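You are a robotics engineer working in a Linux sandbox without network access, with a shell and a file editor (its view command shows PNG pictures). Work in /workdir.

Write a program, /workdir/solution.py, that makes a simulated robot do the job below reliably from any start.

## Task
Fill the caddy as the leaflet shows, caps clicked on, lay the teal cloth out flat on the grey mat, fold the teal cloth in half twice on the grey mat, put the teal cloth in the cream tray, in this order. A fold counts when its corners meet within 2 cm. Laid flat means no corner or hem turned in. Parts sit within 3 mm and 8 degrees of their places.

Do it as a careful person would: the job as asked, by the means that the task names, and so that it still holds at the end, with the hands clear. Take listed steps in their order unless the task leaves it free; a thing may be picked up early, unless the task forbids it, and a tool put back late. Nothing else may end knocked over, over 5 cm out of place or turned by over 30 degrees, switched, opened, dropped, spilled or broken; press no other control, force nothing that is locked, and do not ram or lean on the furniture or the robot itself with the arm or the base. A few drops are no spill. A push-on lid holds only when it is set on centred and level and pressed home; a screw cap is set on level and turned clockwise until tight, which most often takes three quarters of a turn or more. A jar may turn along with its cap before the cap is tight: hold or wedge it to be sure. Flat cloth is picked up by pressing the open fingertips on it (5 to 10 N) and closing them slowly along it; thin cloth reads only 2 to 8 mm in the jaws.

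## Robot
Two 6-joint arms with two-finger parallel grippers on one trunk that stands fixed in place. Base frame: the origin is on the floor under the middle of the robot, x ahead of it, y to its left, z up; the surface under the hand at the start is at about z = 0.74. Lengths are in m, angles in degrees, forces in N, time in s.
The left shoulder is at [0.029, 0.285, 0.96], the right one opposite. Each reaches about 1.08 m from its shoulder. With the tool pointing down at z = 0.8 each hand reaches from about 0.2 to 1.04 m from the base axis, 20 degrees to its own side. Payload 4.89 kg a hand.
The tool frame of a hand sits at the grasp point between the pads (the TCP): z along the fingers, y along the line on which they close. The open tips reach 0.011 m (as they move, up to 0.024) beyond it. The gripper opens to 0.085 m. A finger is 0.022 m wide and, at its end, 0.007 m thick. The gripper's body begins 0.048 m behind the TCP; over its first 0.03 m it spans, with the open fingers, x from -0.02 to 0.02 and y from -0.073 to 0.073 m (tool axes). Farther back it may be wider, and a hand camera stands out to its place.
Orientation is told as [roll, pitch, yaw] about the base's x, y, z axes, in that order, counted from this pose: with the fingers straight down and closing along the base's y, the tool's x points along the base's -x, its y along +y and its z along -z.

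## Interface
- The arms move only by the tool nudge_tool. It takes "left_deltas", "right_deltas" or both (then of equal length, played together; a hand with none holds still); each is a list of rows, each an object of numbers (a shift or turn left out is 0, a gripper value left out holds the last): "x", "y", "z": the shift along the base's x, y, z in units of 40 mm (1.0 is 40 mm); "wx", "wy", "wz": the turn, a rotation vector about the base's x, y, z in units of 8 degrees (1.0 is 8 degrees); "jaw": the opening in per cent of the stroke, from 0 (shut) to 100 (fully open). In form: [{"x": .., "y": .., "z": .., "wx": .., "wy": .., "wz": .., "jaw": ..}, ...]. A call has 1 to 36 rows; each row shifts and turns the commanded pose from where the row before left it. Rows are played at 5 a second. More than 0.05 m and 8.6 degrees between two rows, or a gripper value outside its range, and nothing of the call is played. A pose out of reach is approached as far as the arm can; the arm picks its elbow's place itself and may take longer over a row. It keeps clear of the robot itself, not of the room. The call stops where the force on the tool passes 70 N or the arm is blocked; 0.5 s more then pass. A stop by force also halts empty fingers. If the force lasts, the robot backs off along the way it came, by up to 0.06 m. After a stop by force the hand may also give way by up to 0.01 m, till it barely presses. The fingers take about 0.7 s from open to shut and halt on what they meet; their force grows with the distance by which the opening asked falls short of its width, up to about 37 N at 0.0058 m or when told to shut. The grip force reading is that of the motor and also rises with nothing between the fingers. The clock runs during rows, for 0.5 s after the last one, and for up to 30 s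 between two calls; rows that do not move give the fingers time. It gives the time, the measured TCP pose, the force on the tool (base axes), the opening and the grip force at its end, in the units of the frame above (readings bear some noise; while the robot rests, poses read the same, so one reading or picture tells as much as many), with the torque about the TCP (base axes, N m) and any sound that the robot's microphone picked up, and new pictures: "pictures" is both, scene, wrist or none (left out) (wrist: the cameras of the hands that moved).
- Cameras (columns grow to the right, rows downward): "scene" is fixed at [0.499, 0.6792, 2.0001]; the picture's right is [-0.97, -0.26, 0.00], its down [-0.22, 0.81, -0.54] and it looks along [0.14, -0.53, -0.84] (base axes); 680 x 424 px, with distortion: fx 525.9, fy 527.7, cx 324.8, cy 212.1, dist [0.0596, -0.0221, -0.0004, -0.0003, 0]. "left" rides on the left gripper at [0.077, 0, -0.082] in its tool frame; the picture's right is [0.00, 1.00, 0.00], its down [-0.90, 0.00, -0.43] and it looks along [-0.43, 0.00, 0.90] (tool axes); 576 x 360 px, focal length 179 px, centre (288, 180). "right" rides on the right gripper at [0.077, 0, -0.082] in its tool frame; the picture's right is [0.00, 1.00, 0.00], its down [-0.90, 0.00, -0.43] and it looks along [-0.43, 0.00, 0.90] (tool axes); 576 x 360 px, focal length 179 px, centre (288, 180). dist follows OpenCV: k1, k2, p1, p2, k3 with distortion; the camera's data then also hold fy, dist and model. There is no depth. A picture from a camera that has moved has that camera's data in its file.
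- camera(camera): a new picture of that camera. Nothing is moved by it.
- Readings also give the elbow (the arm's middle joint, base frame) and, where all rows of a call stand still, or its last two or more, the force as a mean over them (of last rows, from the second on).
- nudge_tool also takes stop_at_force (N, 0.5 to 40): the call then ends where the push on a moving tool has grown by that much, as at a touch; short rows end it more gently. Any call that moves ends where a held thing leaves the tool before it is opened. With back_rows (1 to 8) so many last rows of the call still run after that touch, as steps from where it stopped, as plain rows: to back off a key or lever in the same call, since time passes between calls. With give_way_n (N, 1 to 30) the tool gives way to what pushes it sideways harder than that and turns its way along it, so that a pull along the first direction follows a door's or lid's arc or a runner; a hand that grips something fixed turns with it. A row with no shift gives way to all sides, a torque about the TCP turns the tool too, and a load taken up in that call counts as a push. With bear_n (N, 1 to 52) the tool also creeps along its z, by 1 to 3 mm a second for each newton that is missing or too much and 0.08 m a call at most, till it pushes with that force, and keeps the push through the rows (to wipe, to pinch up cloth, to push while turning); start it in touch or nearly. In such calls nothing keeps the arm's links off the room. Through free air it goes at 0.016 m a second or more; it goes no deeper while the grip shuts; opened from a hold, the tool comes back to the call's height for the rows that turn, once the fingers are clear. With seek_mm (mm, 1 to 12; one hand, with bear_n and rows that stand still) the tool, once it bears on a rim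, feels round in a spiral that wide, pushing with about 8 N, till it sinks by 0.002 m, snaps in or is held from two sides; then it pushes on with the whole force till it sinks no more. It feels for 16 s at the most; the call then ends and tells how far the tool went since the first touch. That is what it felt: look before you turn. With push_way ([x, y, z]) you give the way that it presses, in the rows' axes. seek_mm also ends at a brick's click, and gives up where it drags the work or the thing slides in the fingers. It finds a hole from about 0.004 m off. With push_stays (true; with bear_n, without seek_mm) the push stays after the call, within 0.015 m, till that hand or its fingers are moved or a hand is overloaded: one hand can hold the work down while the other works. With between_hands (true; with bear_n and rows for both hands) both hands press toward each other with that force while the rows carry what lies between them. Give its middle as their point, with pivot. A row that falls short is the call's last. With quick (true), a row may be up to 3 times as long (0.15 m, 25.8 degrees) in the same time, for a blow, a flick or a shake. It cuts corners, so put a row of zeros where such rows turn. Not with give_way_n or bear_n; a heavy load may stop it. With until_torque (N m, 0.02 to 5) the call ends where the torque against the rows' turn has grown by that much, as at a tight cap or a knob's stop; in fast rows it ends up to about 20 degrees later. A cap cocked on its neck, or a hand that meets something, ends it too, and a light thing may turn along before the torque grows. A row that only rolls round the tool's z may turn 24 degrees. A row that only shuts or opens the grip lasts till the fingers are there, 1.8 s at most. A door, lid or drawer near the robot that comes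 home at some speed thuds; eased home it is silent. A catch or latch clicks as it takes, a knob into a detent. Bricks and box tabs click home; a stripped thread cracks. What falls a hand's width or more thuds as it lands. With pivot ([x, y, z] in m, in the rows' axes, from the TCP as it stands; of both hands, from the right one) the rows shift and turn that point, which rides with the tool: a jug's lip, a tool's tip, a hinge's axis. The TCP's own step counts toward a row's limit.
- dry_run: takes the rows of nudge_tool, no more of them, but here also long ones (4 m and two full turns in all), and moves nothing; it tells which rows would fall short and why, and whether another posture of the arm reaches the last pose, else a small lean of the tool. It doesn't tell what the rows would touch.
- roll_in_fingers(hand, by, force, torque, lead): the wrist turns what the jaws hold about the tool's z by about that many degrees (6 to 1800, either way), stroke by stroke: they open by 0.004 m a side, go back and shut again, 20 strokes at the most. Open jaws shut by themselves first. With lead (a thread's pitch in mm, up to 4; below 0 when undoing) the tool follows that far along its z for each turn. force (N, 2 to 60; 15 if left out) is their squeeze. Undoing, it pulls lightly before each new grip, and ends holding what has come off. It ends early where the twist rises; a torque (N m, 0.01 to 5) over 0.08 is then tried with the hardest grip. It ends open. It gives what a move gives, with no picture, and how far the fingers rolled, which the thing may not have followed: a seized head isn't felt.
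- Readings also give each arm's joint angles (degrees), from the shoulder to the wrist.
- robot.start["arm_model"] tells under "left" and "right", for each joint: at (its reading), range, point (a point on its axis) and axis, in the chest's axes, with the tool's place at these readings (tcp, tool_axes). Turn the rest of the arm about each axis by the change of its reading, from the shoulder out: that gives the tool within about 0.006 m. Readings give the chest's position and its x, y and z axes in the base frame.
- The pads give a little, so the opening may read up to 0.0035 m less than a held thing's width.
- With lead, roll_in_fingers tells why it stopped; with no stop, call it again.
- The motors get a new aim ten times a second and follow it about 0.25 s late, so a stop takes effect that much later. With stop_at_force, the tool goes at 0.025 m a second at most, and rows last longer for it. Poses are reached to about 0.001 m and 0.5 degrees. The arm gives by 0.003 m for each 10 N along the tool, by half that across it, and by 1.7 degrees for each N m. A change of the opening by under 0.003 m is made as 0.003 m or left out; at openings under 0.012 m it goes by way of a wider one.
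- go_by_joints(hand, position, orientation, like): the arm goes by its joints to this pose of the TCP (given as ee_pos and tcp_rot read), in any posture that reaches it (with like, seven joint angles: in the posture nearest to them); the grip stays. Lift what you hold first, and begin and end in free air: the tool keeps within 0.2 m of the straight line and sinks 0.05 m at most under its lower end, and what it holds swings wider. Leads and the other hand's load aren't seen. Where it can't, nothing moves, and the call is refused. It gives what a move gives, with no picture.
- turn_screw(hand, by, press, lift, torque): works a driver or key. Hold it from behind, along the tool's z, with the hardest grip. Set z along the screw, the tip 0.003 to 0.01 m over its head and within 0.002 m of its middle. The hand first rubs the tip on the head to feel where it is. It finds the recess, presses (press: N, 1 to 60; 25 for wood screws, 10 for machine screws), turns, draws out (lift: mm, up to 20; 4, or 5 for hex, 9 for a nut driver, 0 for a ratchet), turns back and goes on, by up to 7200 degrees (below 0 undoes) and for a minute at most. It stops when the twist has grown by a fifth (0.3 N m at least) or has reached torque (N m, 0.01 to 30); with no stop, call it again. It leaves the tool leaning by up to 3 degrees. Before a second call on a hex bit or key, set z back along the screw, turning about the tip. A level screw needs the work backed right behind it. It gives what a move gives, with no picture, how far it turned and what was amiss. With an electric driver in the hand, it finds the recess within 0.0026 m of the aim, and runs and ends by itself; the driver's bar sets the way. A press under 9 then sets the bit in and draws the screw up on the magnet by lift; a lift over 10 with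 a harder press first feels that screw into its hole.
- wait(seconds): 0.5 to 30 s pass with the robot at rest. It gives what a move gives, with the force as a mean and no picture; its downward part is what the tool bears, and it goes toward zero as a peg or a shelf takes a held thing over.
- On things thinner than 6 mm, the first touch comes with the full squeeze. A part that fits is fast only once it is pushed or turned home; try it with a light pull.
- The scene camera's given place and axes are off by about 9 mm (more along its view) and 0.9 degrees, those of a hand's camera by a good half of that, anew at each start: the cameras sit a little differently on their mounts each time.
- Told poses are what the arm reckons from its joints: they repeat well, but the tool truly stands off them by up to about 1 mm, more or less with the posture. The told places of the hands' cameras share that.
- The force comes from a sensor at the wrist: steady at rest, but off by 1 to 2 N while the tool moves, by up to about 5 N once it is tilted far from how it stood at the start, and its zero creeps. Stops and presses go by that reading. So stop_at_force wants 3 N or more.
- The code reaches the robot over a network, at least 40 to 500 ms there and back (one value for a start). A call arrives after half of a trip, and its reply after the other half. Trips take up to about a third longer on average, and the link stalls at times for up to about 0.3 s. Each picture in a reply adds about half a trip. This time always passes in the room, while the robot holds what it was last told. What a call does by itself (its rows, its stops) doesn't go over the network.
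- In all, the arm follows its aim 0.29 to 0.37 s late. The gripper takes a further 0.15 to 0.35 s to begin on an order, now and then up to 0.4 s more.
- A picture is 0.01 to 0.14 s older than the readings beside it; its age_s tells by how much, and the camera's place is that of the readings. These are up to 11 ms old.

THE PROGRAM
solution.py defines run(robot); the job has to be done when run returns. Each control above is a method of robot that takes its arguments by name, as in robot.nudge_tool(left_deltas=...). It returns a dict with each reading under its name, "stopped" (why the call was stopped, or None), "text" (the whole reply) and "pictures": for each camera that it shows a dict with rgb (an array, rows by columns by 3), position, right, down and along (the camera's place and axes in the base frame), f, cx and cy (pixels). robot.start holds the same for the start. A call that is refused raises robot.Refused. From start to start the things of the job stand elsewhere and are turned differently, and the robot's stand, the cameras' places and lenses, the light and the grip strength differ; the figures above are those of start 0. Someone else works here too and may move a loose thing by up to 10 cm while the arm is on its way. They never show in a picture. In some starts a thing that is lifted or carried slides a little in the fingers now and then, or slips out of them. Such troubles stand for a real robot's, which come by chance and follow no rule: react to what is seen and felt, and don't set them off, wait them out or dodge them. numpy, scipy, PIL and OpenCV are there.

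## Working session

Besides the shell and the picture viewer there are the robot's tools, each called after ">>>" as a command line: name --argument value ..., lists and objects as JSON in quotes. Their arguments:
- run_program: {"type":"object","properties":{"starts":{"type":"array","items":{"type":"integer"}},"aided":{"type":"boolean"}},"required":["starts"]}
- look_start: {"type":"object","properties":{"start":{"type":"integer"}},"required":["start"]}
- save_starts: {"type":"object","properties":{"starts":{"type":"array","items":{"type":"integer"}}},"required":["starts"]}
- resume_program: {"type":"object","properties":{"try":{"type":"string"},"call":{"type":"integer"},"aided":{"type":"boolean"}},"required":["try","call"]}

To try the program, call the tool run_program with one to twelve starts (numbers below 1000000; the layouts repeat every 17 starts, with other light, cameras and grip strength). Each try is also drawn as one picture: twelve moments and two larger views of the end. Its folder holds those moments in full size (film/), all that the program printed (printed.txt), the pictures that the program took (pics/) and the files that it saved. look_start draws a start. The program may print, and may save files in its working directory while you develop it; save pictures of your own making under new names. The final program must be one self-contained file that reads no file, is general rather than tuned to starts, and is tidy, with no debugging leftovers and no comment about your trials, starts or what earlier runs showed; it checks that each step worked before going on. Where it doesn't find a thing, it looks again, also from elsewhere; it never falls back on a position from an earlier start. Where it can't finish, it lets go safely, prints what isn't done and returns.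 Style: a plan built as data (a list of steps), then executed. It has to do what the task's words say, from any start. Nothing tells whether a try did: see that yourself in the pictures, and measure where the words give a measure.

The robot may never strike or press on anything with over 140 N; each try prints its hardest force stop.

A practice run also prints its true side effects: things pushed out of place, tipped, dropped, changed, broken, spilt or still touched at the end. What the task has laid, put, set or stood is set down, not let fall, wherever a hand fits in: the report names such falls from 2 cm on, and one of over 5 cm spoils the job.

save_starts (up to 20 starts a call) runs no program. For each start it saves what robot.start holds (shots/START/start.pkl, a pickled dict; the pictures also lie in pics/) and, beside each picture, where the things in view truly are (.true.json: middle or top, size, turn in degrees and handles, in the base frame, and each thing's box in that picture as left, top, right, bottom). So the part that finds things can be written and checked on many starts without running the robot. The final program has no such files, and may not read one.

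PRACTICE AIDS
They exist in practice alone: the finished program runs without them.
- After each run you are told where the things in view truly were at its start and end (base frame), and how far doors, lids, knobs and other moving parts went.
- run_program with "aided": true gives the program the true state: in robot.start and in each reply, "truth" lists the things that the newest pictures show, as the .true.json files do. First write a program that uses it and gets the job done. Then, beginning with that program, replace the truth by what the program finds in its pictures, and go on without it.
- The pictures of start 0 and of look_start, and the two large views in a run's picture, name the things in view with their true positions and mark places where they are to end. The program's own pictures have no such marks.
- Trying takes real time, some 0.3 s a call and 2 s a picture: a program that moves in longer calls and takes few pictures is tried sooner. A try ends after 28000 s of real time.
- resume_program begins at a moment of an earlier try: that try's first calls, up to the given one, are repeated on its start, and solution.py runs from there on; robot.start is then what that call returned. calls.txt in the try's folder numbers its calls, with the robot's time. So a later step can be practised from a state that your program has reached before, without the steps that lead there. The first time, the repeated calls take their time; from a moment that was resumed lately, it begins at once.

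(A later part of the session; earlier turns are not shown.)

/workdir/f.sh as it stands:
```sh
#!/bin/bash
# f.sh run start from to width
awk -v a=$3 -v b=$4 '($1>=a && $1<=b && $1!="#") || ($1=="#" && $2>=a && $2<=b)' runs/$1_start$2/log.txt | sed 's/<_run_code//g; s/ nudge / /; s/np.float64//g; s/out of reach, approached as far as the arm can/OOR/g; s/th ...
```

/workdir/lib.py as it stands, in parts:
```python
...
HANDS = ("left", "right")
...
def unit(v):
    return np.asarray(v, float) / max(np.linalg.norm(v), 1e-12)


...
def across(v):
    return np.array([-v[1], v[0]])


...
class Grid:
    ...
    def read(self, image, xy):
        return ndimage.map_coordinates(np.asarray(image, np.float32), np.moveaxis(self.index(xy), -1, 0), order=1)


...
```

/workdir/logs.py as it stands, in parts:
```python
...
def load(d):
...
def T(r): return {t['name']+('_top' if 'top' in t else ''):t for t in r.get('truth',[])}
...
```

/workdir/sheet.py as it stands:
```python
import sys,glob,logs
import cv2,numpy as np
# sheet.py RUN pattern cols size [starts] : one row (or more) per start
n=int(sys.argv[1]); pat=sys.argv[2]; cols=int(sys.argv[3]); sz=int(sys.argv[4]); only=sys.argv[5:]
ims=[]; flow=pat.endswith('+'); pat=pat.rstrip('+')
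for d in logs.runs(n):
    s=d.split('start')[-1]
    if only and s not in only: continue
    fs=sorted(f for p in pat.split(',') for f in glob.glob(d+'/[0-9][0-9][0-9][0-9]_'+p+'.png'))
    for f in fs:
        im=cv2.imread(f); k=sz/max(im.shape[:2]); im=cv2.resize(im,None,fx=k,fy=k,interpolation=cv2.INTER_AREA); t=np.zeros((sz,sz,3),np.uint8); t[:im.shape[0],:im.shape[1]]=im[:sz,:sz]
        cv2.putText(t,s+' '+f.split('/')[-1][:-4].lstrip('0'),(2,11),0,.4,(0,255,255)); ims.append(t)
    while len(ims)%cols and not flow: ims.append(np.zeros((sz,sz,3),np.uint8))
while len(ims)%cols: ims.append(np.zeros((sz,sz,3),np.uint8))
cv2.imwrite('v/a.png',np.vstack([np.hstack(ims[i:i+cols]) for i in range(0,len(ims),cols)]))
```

View /workdir/v/a.png

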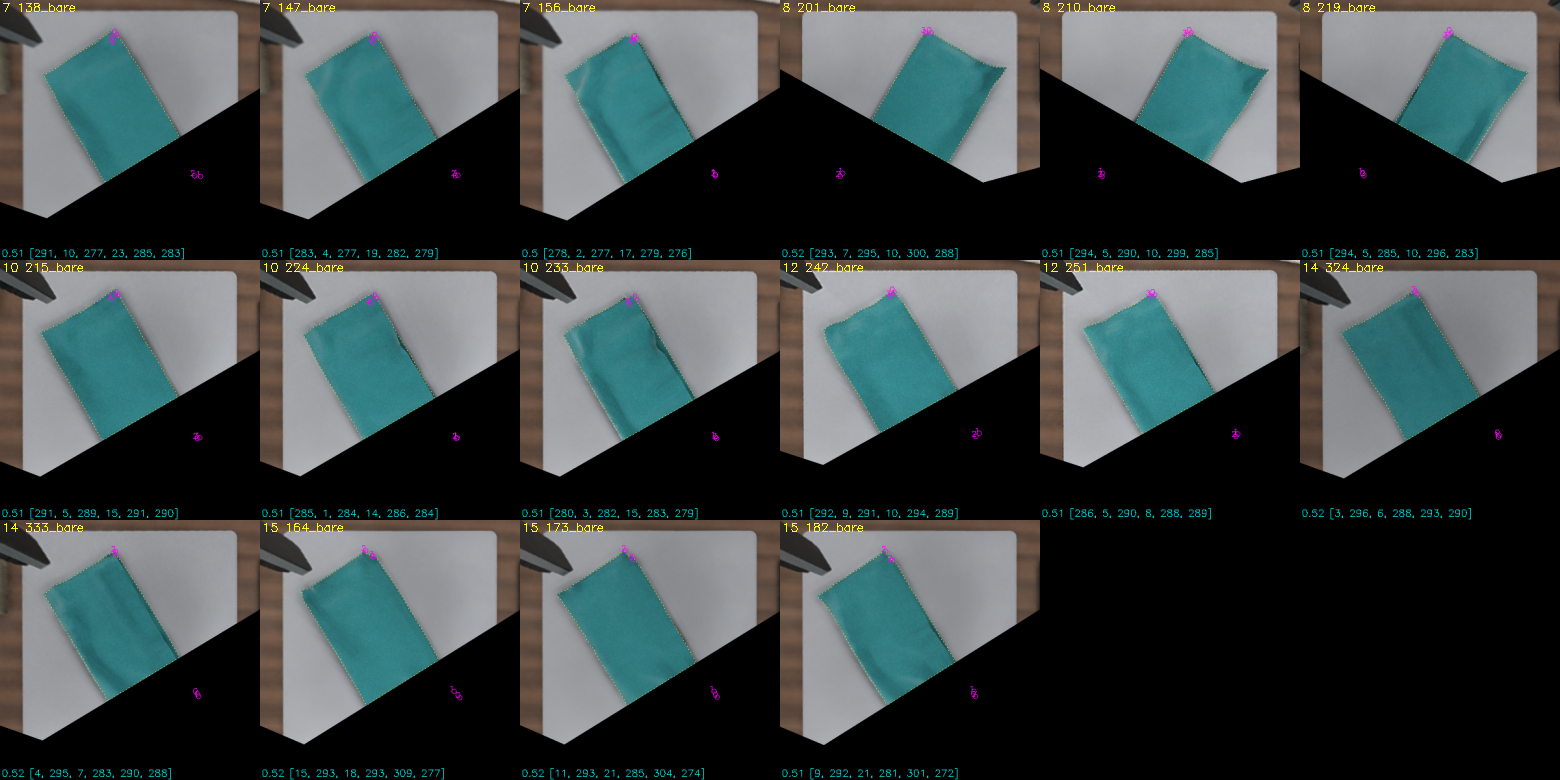

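```bash
cd /workdir; for d in runs/037_start{2,4,5,7,8,10,11,12,13,14,15}; do echo "== ${d#*start}: $(grep -E "# [0-9]+ (stretch|edge|hem|TRUE laid|TRUE heap)" $d/log.txt | sed -E "s/np.float64//g; s/# ([0-9]+) //; s/TRUE laid [0-9.]+ ([0-9.]+).*/=\1/; s/TRUE heap.*/HEAP/; s/[{}':,]//g; s/\(([0-9]) ([0-9]+)\)/\1@\2/g; s/stretch ([0-9.]+) (\S+) \S+/\1(\2)/; s/ +/ /g; s/0\././g; s/hem \[.*/HEM/; s/ [lr] / /g" | tr '\n' '|' | cut -c1-700)"; done
```

```text
== 2: =.23|HEAP|.306(1.2) 3@26 1@40|.24(1.9) 3@25 2@70|edge .116 .296|=.96|HEM|=.96|HEM|=.96|HEM|=.96|HEM|=.96|HEM|=.96|HEM|=.96|HEM|=.96|HEM|=.42|HEAP|.282(1.4) 0@37 2@31|.316(1.1) 0@74 2@31|.271(.7) 0@73 3@40|edge -.008 .31|.321(1.3) 0@71 2@34|.269(.3) 0@76 3@37|edge .096 .273|.29(1.0) 0@73 2@35|.29(3.3) 0@24 2@35|.277(2.1) 0@23 3@50|
== 4: =.18|HEAP|.271(1.4) 2@29 0@39|.264(1.3) 2@28 0@39|.323(1.0) 2@40 0@40|.257(4.4) 2@36 3@34|edge .137 .297|=.97|=.91|HEM|.257(3.3) 2@34 3@46|edge .127 .295|=.94|=.98|=.33|HEAP|.312(1.7) 1@17 3@34|.218(6.3) 1@17 0@27|edge .112 .207|=.72|HEAP|.276(1.5) 2@29 0@38|.305(1.4) 2@32 0@39|.207(3.1) 2@31 1@28|edge .117 .068|
== 5: =.19|HEAP|.287(1.8) 2@33 0@32|.307(1.5) 2@32 0@16|.253(4.7) 2@25 3@32|edge .124 .278|=.92|=.91|=.91|HEM|.25(2.1) 2@33 3@35|edge .156 .277|=.94|=.67|HEM|.261(4.2) 2@36 3@27|edge .088 .281|.317(1.1) 2@38 0@23|.237(1.0) 2@37 3@32|edge -.019 .32|.315(1.0) 2@38 0@26|.251(5.6) 2@40 1@18|edge .16 .283|=.97|=1.0|
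== 7: =.24|HEAP|.321(1.2) 3@2 1@36|.248(2.7) 3@2 2@25|edge .143 .276|=.97|=.99|
== 8: =.21|HEAP|.292(1.2) 2@30 0@32|.328(1.4) 2@41 0@33|.208(2.4) 2@39 1@35|edge .133 .281|=.83|HEM|.264(8.7) 1@36 0@37|edge .16 .294|=1.0|=1.0|
== 10: =.2|HEAP|.275(3.9) 1@58|.325(1.3) 3@51 1@57|.22(6.1) 3@51 2@31|edge .161 .291|=.98|=.98|
== 11: =.26|HEAP|.324(1.3) 3@15 1@37|.229(.9) 3@14 2@30|edge .133 .256|=.82|HEM|=.53|HEAP|.277(1.0) 3@28 1@46|.285(1.0) 3@26 1@32|.29(1.7) 3@39 1@34|.305(.9) 3@39|.21(1.3) 3@39 0@32|edge .118 .289|=.99|=1.0|
== 12: =.21|HEAP|.318(1.2) 3@47 1@37|.274(2.1) 3@46 0@25|edge -.018 .276|.32(1.0) 3@46 1@33|.249(5.7) 3@49 2@29|edge .143 .295|=.96|=.99|
== 13: =.16|HEAP|.264(1.1) 2@23 0@41|.284(1.2) 2@26 0@42|.291(2.1) 2@29 0@88|.284(.9) 2@31 0@95|.306(1.7) 2@32 0@21|.231(1.0) 2@30 3@34|edge .126 .228|=.74|HEM|=.24|HEAP|.322(1.2) 2@37 0@38|.245(2.9) 2@33 3@35|edge .139 .223|=.78|HEM|.254(1.0) 3@36 0@35|edge .168 .285|=.99|=1.0|
== 14: =.18|HEAP|.259(3.8) 3@52 1@32|.264(1.2) 0@22 1@32|.266(1.2) 3@39 1@37|.307(1.5) 3@33 1@35|.25(1.7) 3@30 2@20|edge .13 .258|=.88|=.87|=.93|HEM|.256(1.5) 2@36 1@36|edge .165 .287|=1.0|=1.0|
== 15: =.28|HEAP|.276(.9) 2@43 0@42|.327(1.7) 2@16 0@41|.243(3.1) 2@27 1@43|edge .167 .293|=1.0|=1.0|
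```

```bash
cd /workdir; ./f.sh 037 11 95 103 330; ./f.sh 037 13 204 212 330; ./f.sh 037 2 96 98 400;  ./f.sh 037 2 138 145 330; python3 sheet.py 37 'hem+' 7 220 2 4 5 8 11 13 14
```

```text
# 95 quad [0.2943 0.2213 0.2981 0.2586] 0.0033 [-0.0054  0.0036  0.0041  0.0092] 0.8 8 [-0.0518 -0.0263]
# 95 TRUE laid 0.0716 0.82 [228, 295, 162, 291, 370, 330] [ 8  1  1 10] 0.76
# 95 TRUE hem 0.0716 0.82 [228, 295, 162, 291, 370, 330] [ 8  1  1 10] 0.76
# 95 hem [5.402551741086597, 1.2482481442033446]
96 176.1 fly<capped  L [0.6156, -0.1443, 0.7991] [0.2, 0.4, 5.7] F[0.0, -0.4, 0.1] g0.0479 0.1 R [0.8648, -0.1246, 0.799] [0.2, 0.3, 1.2] F[0.0, 0.2, 0.5] g0.0483 0.0 
97 177.6 shift<press_on  L [0.6158, -0.1431, 0.7684] [-0.3, -0.1, 5.2] F[0.2, -0.2, 0.6] g0.0479 0.1 R [0.8658, -0.1246, 0.7688] [-0.2, -0.3, 1.2] F[0.2, 0.3, 0.1] g0.0483 0.0 
98 179.2 press_on<pinch  L [0.6156, -0.1435, 0.7647] [-0.2, -0.1, 5.2] F[-1.5, 0.83, 6.0] g0.0483 1.7 R [0.8655, -0.1245, 0.7644] [-0.2, -0.5, 1.2] F[-1.09, -0.33, 5.71] g0.0486 1.5 
99 188.3 pinch<pinch_both  L [0.6158, -0.1451, 0.7676] [-0.4, -0.3, 5.6] F[-0.04, -0.67, 8.14] g0.0035 5.1 R [0.8665, -0.1243, 0.7672] [-0.3, -0.5, 1.3] F[0.4, 0.51, 8.29] g0.0028 5.9 
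100 190.3 shift<lift_grip  L [0.6157, -0.1433, 0.7791] [-0.2, -0.1, 5.6] F[-0.27, 0.02, -0.31] g0.0024 37.8 R [0.8656, -0.1246, 0.7786] [-0.3, -0.2, 1.2] F[-0.09, 0.42, -0.65] g0.0028 5.4 
# 100 gaps {'left': (0.0024, 37.8), 'right': (0.0028, 5.4)}
101 192.4 shift<carry  L [0.6303, -0.1427, 0.9054] [-0.2, -0.1, 5.6] F[-0.48, 0.0, 0.11] g0.0024 37.9 R [0.8508, -0.126, 0.9057] [0.2, -0.1, 1.2] F[-0.1, 0.15, 0.07] g0.0028 5.8 
102 193.4 shift<carry  L [0.6443, -0.1178, 0.9248] [-0.1, -0.1, -5.2] F[-0.1, -0.6, -0.4] g0.0024 37.9 R [0.8414, -0.1278, 0.9232] [0.2, -0.2, -8.0] F[0.1, 0.7, -0.4] g0.0028 5.2 left hand OOR: row 2 (row 2: the arm would meet the other arm; short by 0.016 m and 5.0 degrees) | right hand OOR: row 2 (row 2: the arm would meet the
# 102 LOST the hand is held up
103 194.1 shift<let_cloth_go  L [0.6443, -0.1179, 0.9248] [-0.1, -0.2, -5.2] F[-0.4, -0.2, -0.4] g0.0024 38.1 R [0.8414, -0.1279, 0.9229] [0.2, -0.1, -8.0] F[0.1, 0.0, -0.5] g0.0028 5.1 left hand OOR: row 1 (row 1: the arm would meet the other arm; short by 0.021 m and 0.0 degrees) | right hand OOR: row 1 (row 1: the arm would m
# 204 quad [0.2741 0.2322 0.305  0.2123] 0.0108 [ 0.0049 -0.0074  0.0028  0.0161] 6.3 -1 [-0.0192 -0.0037]
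# 204 TRUE laid 0.0652 0.74 [186, 261, 214, 292, 376, 301] [4 2 1 1] 0.77
# 204 TRUE hem 0.0652 0.74 [186, 261, 214, 292, 376, 301] [4 2 1 1] 0.77
# 204 hem [-2.4393054454645835, -3.29581083877774]
205 399.4 fly<capped  L [0.6445, -0.0581, 0.7981] [-0.1, -0.1, -2.4] F[0.5, -0.2, 0.2] g0.0481 0.1 R [0.8889, -0.0536, 0.7987] [0.5, 0.0, -3.2] F[-0.4, -0.1, 0.7] g0.0483 0.0 
206 400.7 shift<press_on  L [0.6432, -0.0568, 0.7691] [-0.1, -0.2, -2.4] F[0.2, 0.1, 0.1] g0.0481 0.2 R [0.8887, -0.053, 0.7689] [-0.2, -0.1, -3.2] F[-0.3, -0.4, 1.0] g0.0483 0.0 
207 402.4 press_on<pinch  L [0.6432, -0.0572, 0.7653] [0.0, 0.1, -2.4] F[-1.12, 0.91, 5.77] g0.0483 1.6 R [0.8889, -0.053, 0.7642] [-0.2, -0.3, -3.2] F[-1.6, -0.89, 5.56] g0.0487 1.5 
208 411.1 pinch<pinch_both  L [0.6444, -0.0575, 0.7679] [0.0, 0.0, -2.7] F[0.57, 0.11, 8.28] g0.0023 16.8 R [0.8891, -0.0522, 0.7671] [-0.1, -0.3, -3.2] F[-0.34, 0.49, 8.21] g0.0023 15.7 
209 412.6 shift<lift_grip  L [0.6431, -0.0574, 0.7794] [0.1, 0.2, -2.6] F[0.63, 0.19, -0.24] g0.0023 16.4 R [0.8882, -0.0529, 0.7772] [-0.2, 0.0, -3.3] F[0.4, -0.18, -0.22] g0.0023 15.2 
# 209 gaps {'left': (0.0023, 16.4), 'right': (0.0023, 15.2)}
210 414.7 shift<carry  L [0.6582, -0.0566, 0.9059] [0.0, 0.0, -2.6] F[0.24, 0.41, 0.31] g0.0023 16.3 R [0.8722, -0.0541, 0.9069] [2.1, -4.6, -3.4] F[0.2, 0.35, 0.82] g0.0023 14.9 
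211 415.7 shift<carry  L [0.6661, -0.0425, 0.9204] [-0.1, 0.1, -10.1] F[0.3, 0.4, -0.7] g0.0023 16.5 R [0.87, -0.0546, 0.9101] [2.4, -4.2, -4.9] F[0.0, -0.6, -0.1] g0.0023 15.6 right hand OOR: row 1 (row 1: the arm would meet the other arm; short by 0.014 m and 6.0 degrees)
# 211 LOST the hand is held up
212 417.6 shift<let_cloth_go  L [0.7528, 0.1053, 0.9657] [-0.1, 0.1, -10.0] F[0.0, -0.1, -0.6] g0.0023 15.9 R [0.7524, -0.0757, 0.9654] [-0.1, -0.3, -4.6] F[0.8, -0.1, 0.1] g0.0023 15.6 
# 96 quad [0.2987 0.2588 0.2964 0.2994] 0.0062 [0.0087 0.0046 0.0039 0.0037] 4.0 4 [-0.0217 -0.0054]
# 96 TRUE laid 0.0831 0.96 [289, 297, 267, 280, 415, 385] [5 1 1 1] 0.764
# 96 TRUE hem 0.0831 0.96 [289, 297, 267, 280, 415, 385] [5 1 1 1] 0.764
# 96 hem [1.260112517238852, 3.5490671345697535]
97 190.1 fly<capped  L [0.6911, -0.0236, 0.8685] [0.0, 0.2, 1.1] F[0.3, -0.1, 1.1] g0.0483 0.0 R [0.932, -0.0353, 0.8603] [1.9, -14.3, 2.8] F[-0.1, -1.0, -0.3] g0.0483 0.0 left hand OOR: row 7 (row 7: the arm would meet the other arm; short by 0.017 m and 0.0 degrees)
# 97 LOST the hand doesn't get to the cloth
98 193.5 fly<capped  L [0.713, 0.3952, 0.95] [-0.4, -0.3, 0.5] F[0.1, 0.0, 0.0] g0.0851 0.0 
# 138 quad [0.2988 0.2585 0.2972 0.3002] 0.0063 [0.0091 0.0038 0.0038 0.0039] 4.1 4 [-0.0213 -0.0056]
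# 138 TRUE laid 0.0833 0.96 [289, 297, 267, 280, 415, 385] [5 1 1 1] 0.764
# 138 TRUE hem 0.0833 0.96 [289, 297, 267, 280, 415, 385] [5 1 1 1] 0.764
# 138 hem [1.2490911108848763, 3.0917445783182984]
139 275.6 fly<capped  L [0.6853, -0.0351, 0.7986] [0.1, -0.3, 1.6] F[-0.2, -0.3, 0.4] g0.048 0.2 R [0.9329, -0.034, 0.8005] [-0.1, -9.8, 3.0] F[0.3, -1.2, -0.7] g0.048 0.1 
140 277.2 shift<press_on  L [0.6853, -0.0351, 0.769] [-0.1, 0.3, 1.1] F[0.2, -0.1, 0.6] g0.048 0.1 R [0.9339, -0.0338, 0.7699] [-0.1, -9.7, 3.0] F[0.0, -0.2, -0.4] g0.048 0.0 
141 279.0 press_on<pinch  L [0.6853, -0.0352, 0.7648] [-0.1, 0.3, 1.1] F[-1.01, 0.53, 5.81] g0.0483 0.5 R [0.9339, -0.0337, 0.7657] [0.0, -9.8, 2.9] F[-0.25, -0.97, 5.13] g0.0486 1.8 
142 287.6 pinch<pinch_both  L [0.6861, -0.0356, 0.7678] [-0.3, -0.2, 1.0] F[0.2, -0.48, 8.17] g0.0035 4.4 R [0.9338, -0.0327, 0.7689] [0.1, -10.2, 3.2] F[-0.25, 1.49, 8.22] g0.0019 34.6 
143 289.9 shift<lift_grip  L [0.6855, -0.0346, 0.7795] [-0.1, 0.1, 1.0] F[0.4, 0.43, -0.08] g0.0026 35.7 R [0.934, -0.034, 0.7786] [-0.1, -10.0, 3.2] F[1.15, -0.47, -1.11] g0.0019 34.6 
# 143 gaps {'left': (0.0026, 35.7), 'right': (0.0019, 34.6)}
144 291.6 shift<carry  L [0.6919, -0.0354, 0.8312] [-0.1, 0.1, 1.0] F[0.4, 0.1, -0.2] g0.0026 34.6 R [0.9264, -0.0353, 0.8389] [2.6, -11.7, 3.0] F[0.6, -0.3, -1.4] g0.0019 35.3 left hand OOR: row 3 (row 3: the arm would meet the other arm; short by 0.024 m and 0.0 degrees) | right hand OOR: row 3 (row 3: the arm would meet the o
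# 144 LOST the hand is held up
145 292.6 shift<let_cloth_go  L [0.7042, -0.0141, 0.8462] [-0.1, 0.1, 1.0] F[0.6, 0.3, 0.1] g0.0026 35.1 R [0.9243, -0.0352, 0.8407] [2.6, -11.8, 3.0] F[0.4, 0.1, -1.2] g0.0019 34.9 right hand OOR: row 1 (row 1: the arm would meet the other arm; short by 0.017 m and 1.0 degrees)
```

View /workdir/v/a.png

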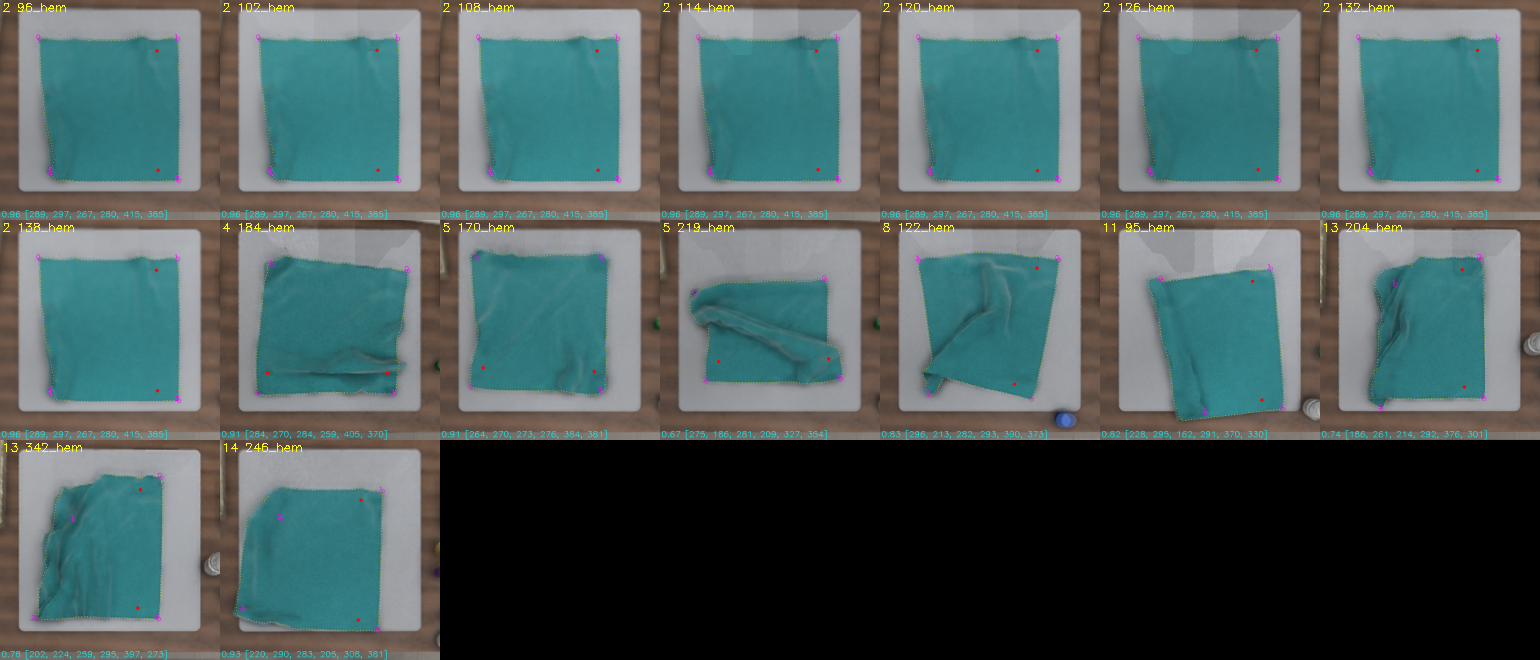

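```bash
cd /workdir; cat logs.py | head -40; ls runs/037_start10/pics | sed -n '1,400p' | awk 'NR>95' | tr '\n' ' ' | cut -c1-1500; grep -n "camer" runs/037_start10/log.txt | tail -22 | cut -c1-90
```

```text
import pickle,cv2,glob,numpy as np
def load(d):
    out=[]
    with open(d+'/log.pkl','rb') as f:
        while True:
            try: e=pickle.load(f)
            except Exception: break
            for p in (e[2].get('pictures') or {}).values():
                if 'png' in p: p['rgb']=cv2.imdecode(p.pop('png'),1)
            out.append(e)
    return out
def T(r): return {t['name']+('_top' if 'top' in t else ''):t for t in r.get('truth',[])}
def runs(n): return sorted(glob.glob(f'/workdir/runs/{n:03d}_*'),key=lambda d:int(d.split('start')[-1].split('_')[0]))
def bgr(v): return np.clip(v.rgb,0,255).astype(np.uint8)[:,:,::-1].copy()
243_right.png 245_left.json 245_left.png 246_right.json 246_right.png 250_right.json 250_right.png 259_right.json 259_right.png 269_right.json 269_right.png 277_left.json 277_left.png 278_right.json 278_right.png 282_left.json 282_left.png 283_right.json 283_right.png 291_left.json 291_left.png 292_right.json 292_right.png 294_left.json 294_left.png 296_left.json 296_left.png 298_left.json 298_left.png 300_left.json 300_left.png 
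235:188  camer overview<fold_once right 
243:195  camer handpics<fold_along left 
244:196  camer handpics<fold_along right 
248:200  camer handpics<fold_along left 
249:201  camer handpics<fold_along right 
257:208  camer overview<fold_once left 
258:209  camer overview<fold_once right 
264:211  camer overview<fold_again left 
265:212  camer overview<fold_again right 
268:215  camer look_from<strip_edges right 
279:224  camer look_from<strip_edges right 
291:233  camer look_from<strip_edges right 
302:240  camer handpics<fold_along left 
303:241  camer handpics<fold_along right 
307:245  camer handpics<fold_along left 
308:246  camer handpics<fold_along right 
316:253  camer overview<fold_again left 
317:254  camer overview<fold_again right 
323:256  camer look_from<find_tray left 
325:258  camer look_from<find_tray left 
327:260  camer look_from<find_tray left 
329:262  camer look_from<find_tray left 
```

```bash
cd /workdir; cat > t_zoom.py <<'E'
import logs,cv2,numpy as np,sys
ims=[]
for d,calls in (('037_start10',(233,209,254)),('037_start8',(219,195)),('037_start14',(333,354)),('037_start15',(182,))):
    L=logs.load('runs/'+d)
    for c in calls:
        p=list(L[c][2]['pictures'].values())[0]; im=p['rgb']
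        hsv=cv2.cvtColor(im,cv2.COLOR_RGB2HSV); m=(abs(hsv[...,0].astype(int)-91)<10)&(hsv[...,1]>90)
        m=cv2.morphologyEx(m.astype(np.uint8),cv2.MORPH_OPEN,np.ones((5,5))); y,x=np.nonzero(m)
        cx,cy=(x.min()+x.max())//2,(y.min()+y.max())//2; r=max(np.ptp(x),np.ptp(y))//2+8
        t=cv2.getRectSubPix(im,(2*r,2*r),(float(cx),float(cy)))
        t=cv2.resize(t,(400,400),interpolation=cv2.INTER_CUBIC)[...,::-1].astype(np.float32)
        ims.append(np.clip((t-30)*1.7,0,255).astype(np.uint8))
cv2.imwrite('v/a.png',np.vstack([np.hstack(ims[:4]),np.hstack(ims[4:8])]))
E
python3 t_zoom.py
```

```text
(no output)
```

View /workdir/v/a.png

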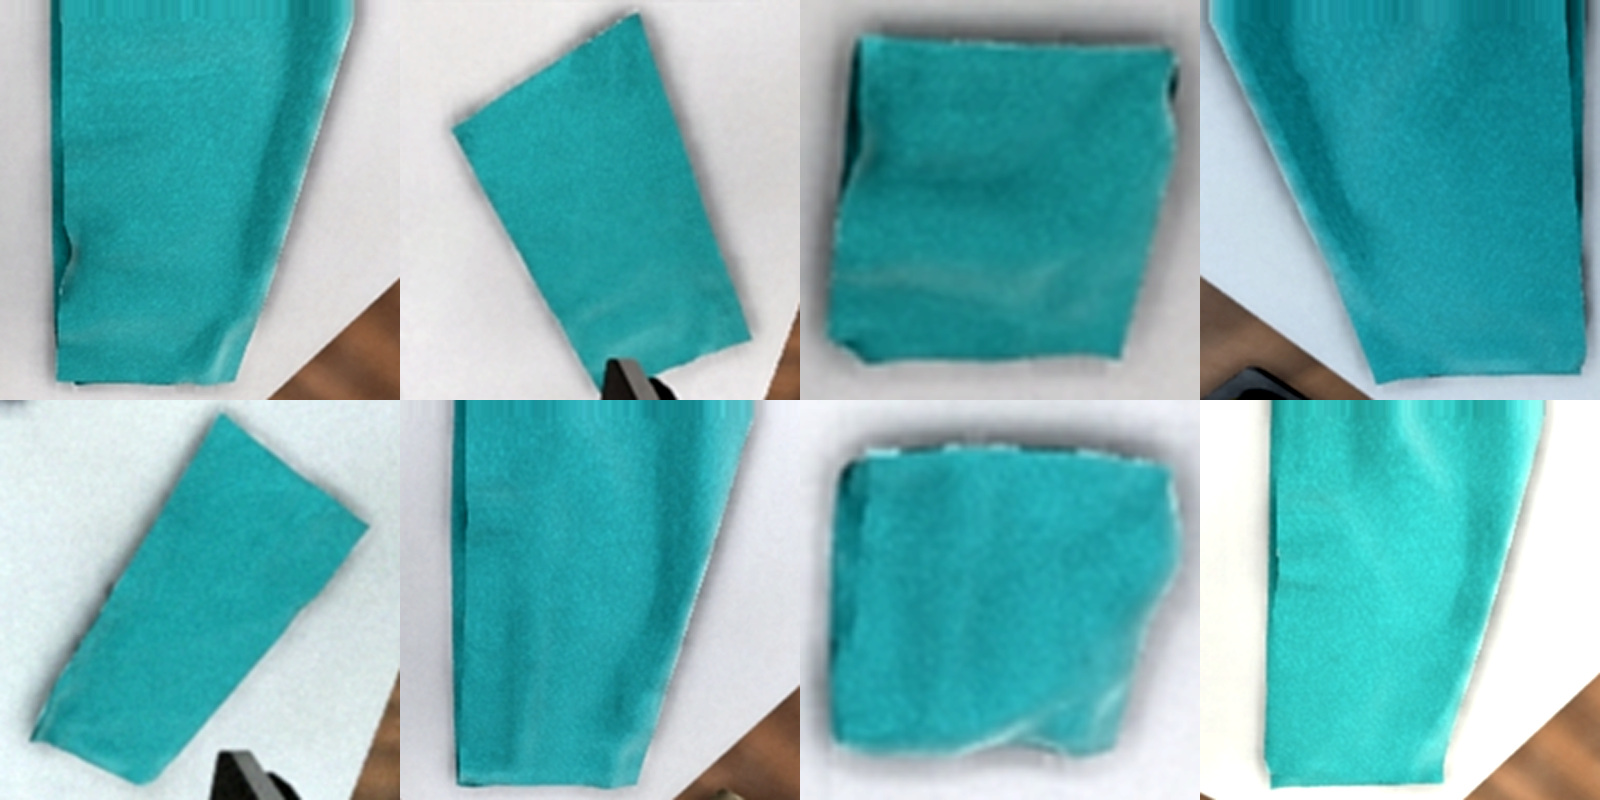

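```bash
cd /workdir; cat > t_f1.py <<'E'
import logs,numpy as np,re
from lib import *
np.set_printoptions(precision=1,suppress=True,linewidth=200)
for s in (5,7,8,10,11,12,13,14,15):
    d=f'runs/037_start{s}'; L=logs.load(d); txt=open(d+'/log.txt').read()
    n=int(re.search(r'# (\d+) DONE lay_flat',txt)[1]); m=re.search(r'# (\d+) DONE fold_once',txt)
    if not m: continue
    m=int(m[1])
    c=np.array(logs.T(L[n][2])['teal cloth']['own_corners'])*1000
    k=[i for i in range(n,m) if 'pinch<' in [l for l in txt.split('\n') if l.startswith(f'{i} ')][0]][0]
    l,r=(np.array(L[k][2][h+'_ee_pos'][:2])*1000 for h in HANDS); b=unit(l-r); a=-across(b)
    loc=(c[:,:2]-(l+r)/2)@np.column_stack([a,b])
    f=np.array(logs.T(L[m][2])['teal cloth']['own_corners'])*1000
    out=[]
    far=[i for i in range(4) if loc[i,0]>0]; near=[i for i in range(4) if loc[i,0]<0]
    far.sort(key=lambda i:-loc[i,1]); near.sort(key=lambda i:-loc[i,1])
    bb=unit((f[far[0]]+f[near[0]]-f[far[1]]-f[near[1]])[:2]); aa=-across(bb)
    for i,j in zip(far,near):
        out.append((np.array([loc[i,0]+loc[j,0],loc[i,1]-loc[j,1]]),(f[i]-f[j])[:2]@np.column_stack([aa,bb]),c[[i,j],2]-742,f[[i,j],2]-742))
    print(s,' | '.join(f'pred {p} got {g} z {z0} {z1}' for p,g,z0,z1 in out))
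E
python3 t_f1.py
```

```text
5 pred [-3.2 -8.3] got [-6.1 -3.5] z [12.  1.] [14.  3.] | pred [-2.8 -6.3] got [-0.4 -1.4] z [1. 1.] [12.  9.]
7 pred [15.4  4.9] got [10.5  7.7] z [ 3. 11.] [20.  1.] | pred [  1.3 -10.3] got [ 8.1 -6. ] z [1. 1.] [2. 1.]
8 pred [-4.9  9.6] got [1.7 6.9] z [1. 1.] [2. 1.] | pred [-8.5 -2.3] got [8.5 5.2] z [1. 1.] [1. 1.]
10 pred [-2.5 -0.1] got [14.9  1.6] z [1. 1.] [16. 11.] | pred [-7.7 -3.1] got [ 5.3 -0.8] z [4. 1.] [5. 4.]
11 pred [-0.8 -1.4] got [-1.3  6.2] z [10. 13.] [21.  1.] | pred [-5.6 -2.4] got [1.1 4.1] z [6. 1.] [7. 3.]
12 pred [0.9 3.3] got [9.6 2.4] z [3. 2.] [3. 1.] | pred [-3.6  3.3] got [8.2 2. ] z [1. 1.] [1. 4.]
13 pred [-6.  -0.5] got [-1.5  2.6] z [9. 1.] [11.  4.] | pred [2.  3.5] got [-0.2 10.3] z [1. 1.] [4. 5.]
14 pred [ 0.8 -1.7] got [ 1.5 -5.5] z [1. 5.] [3. 1.] | pred [0.4 2.3] got [2.4 2.1] z [1. 1.] [2. 1.]
15 pred [-3.9 -6.9] got [  6.6 -15.9] z [11.  1.] [12.  4.] | pred [-0.7 -7.9] got [  2.1 -15.5] z [2. 1.] [6. 4.]
```

```bash
cd /workdir; cat > t_zoom.py <<'E'
import logs,cv2,numpy as np,sys,re
ims=[]
for s in (7,8,12,15,10,14):
    d=f'runs/037_start{s}'; L=logs.load(d); txt=open(d+'/log.txt').read()
    n=[int(x) for x in re.findall(r'# (\d+) gaps',txt) if int(x)>int(re.search(r'# (\d+) DONE fold_once',txt)[1])][0]
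    h=re.findall(r'strip_edges (\w+)',txt)[0]
    col=[]
    for c in (n+1+(h=='right'),n+6+(h=='right')):
        im=list(L[c][2]['pictures'].values())[0]['rgb']
        col.append(cv2.resize(im[40:300,158:418],(260,260),interpolation=cv2.INTER_CUBIC)[...,::-1])
    ims.append(np.vstack(col))
cv2.imwrite('v/a.png',np.hstack(ims))
E
python3 t_zoom.py; python3 sheet.py 37 'fold2,pin,tray,end+' 8 200 14; cp v/a.png v/b.png; python3 t_zoom.py
```

```text
(no output)
```

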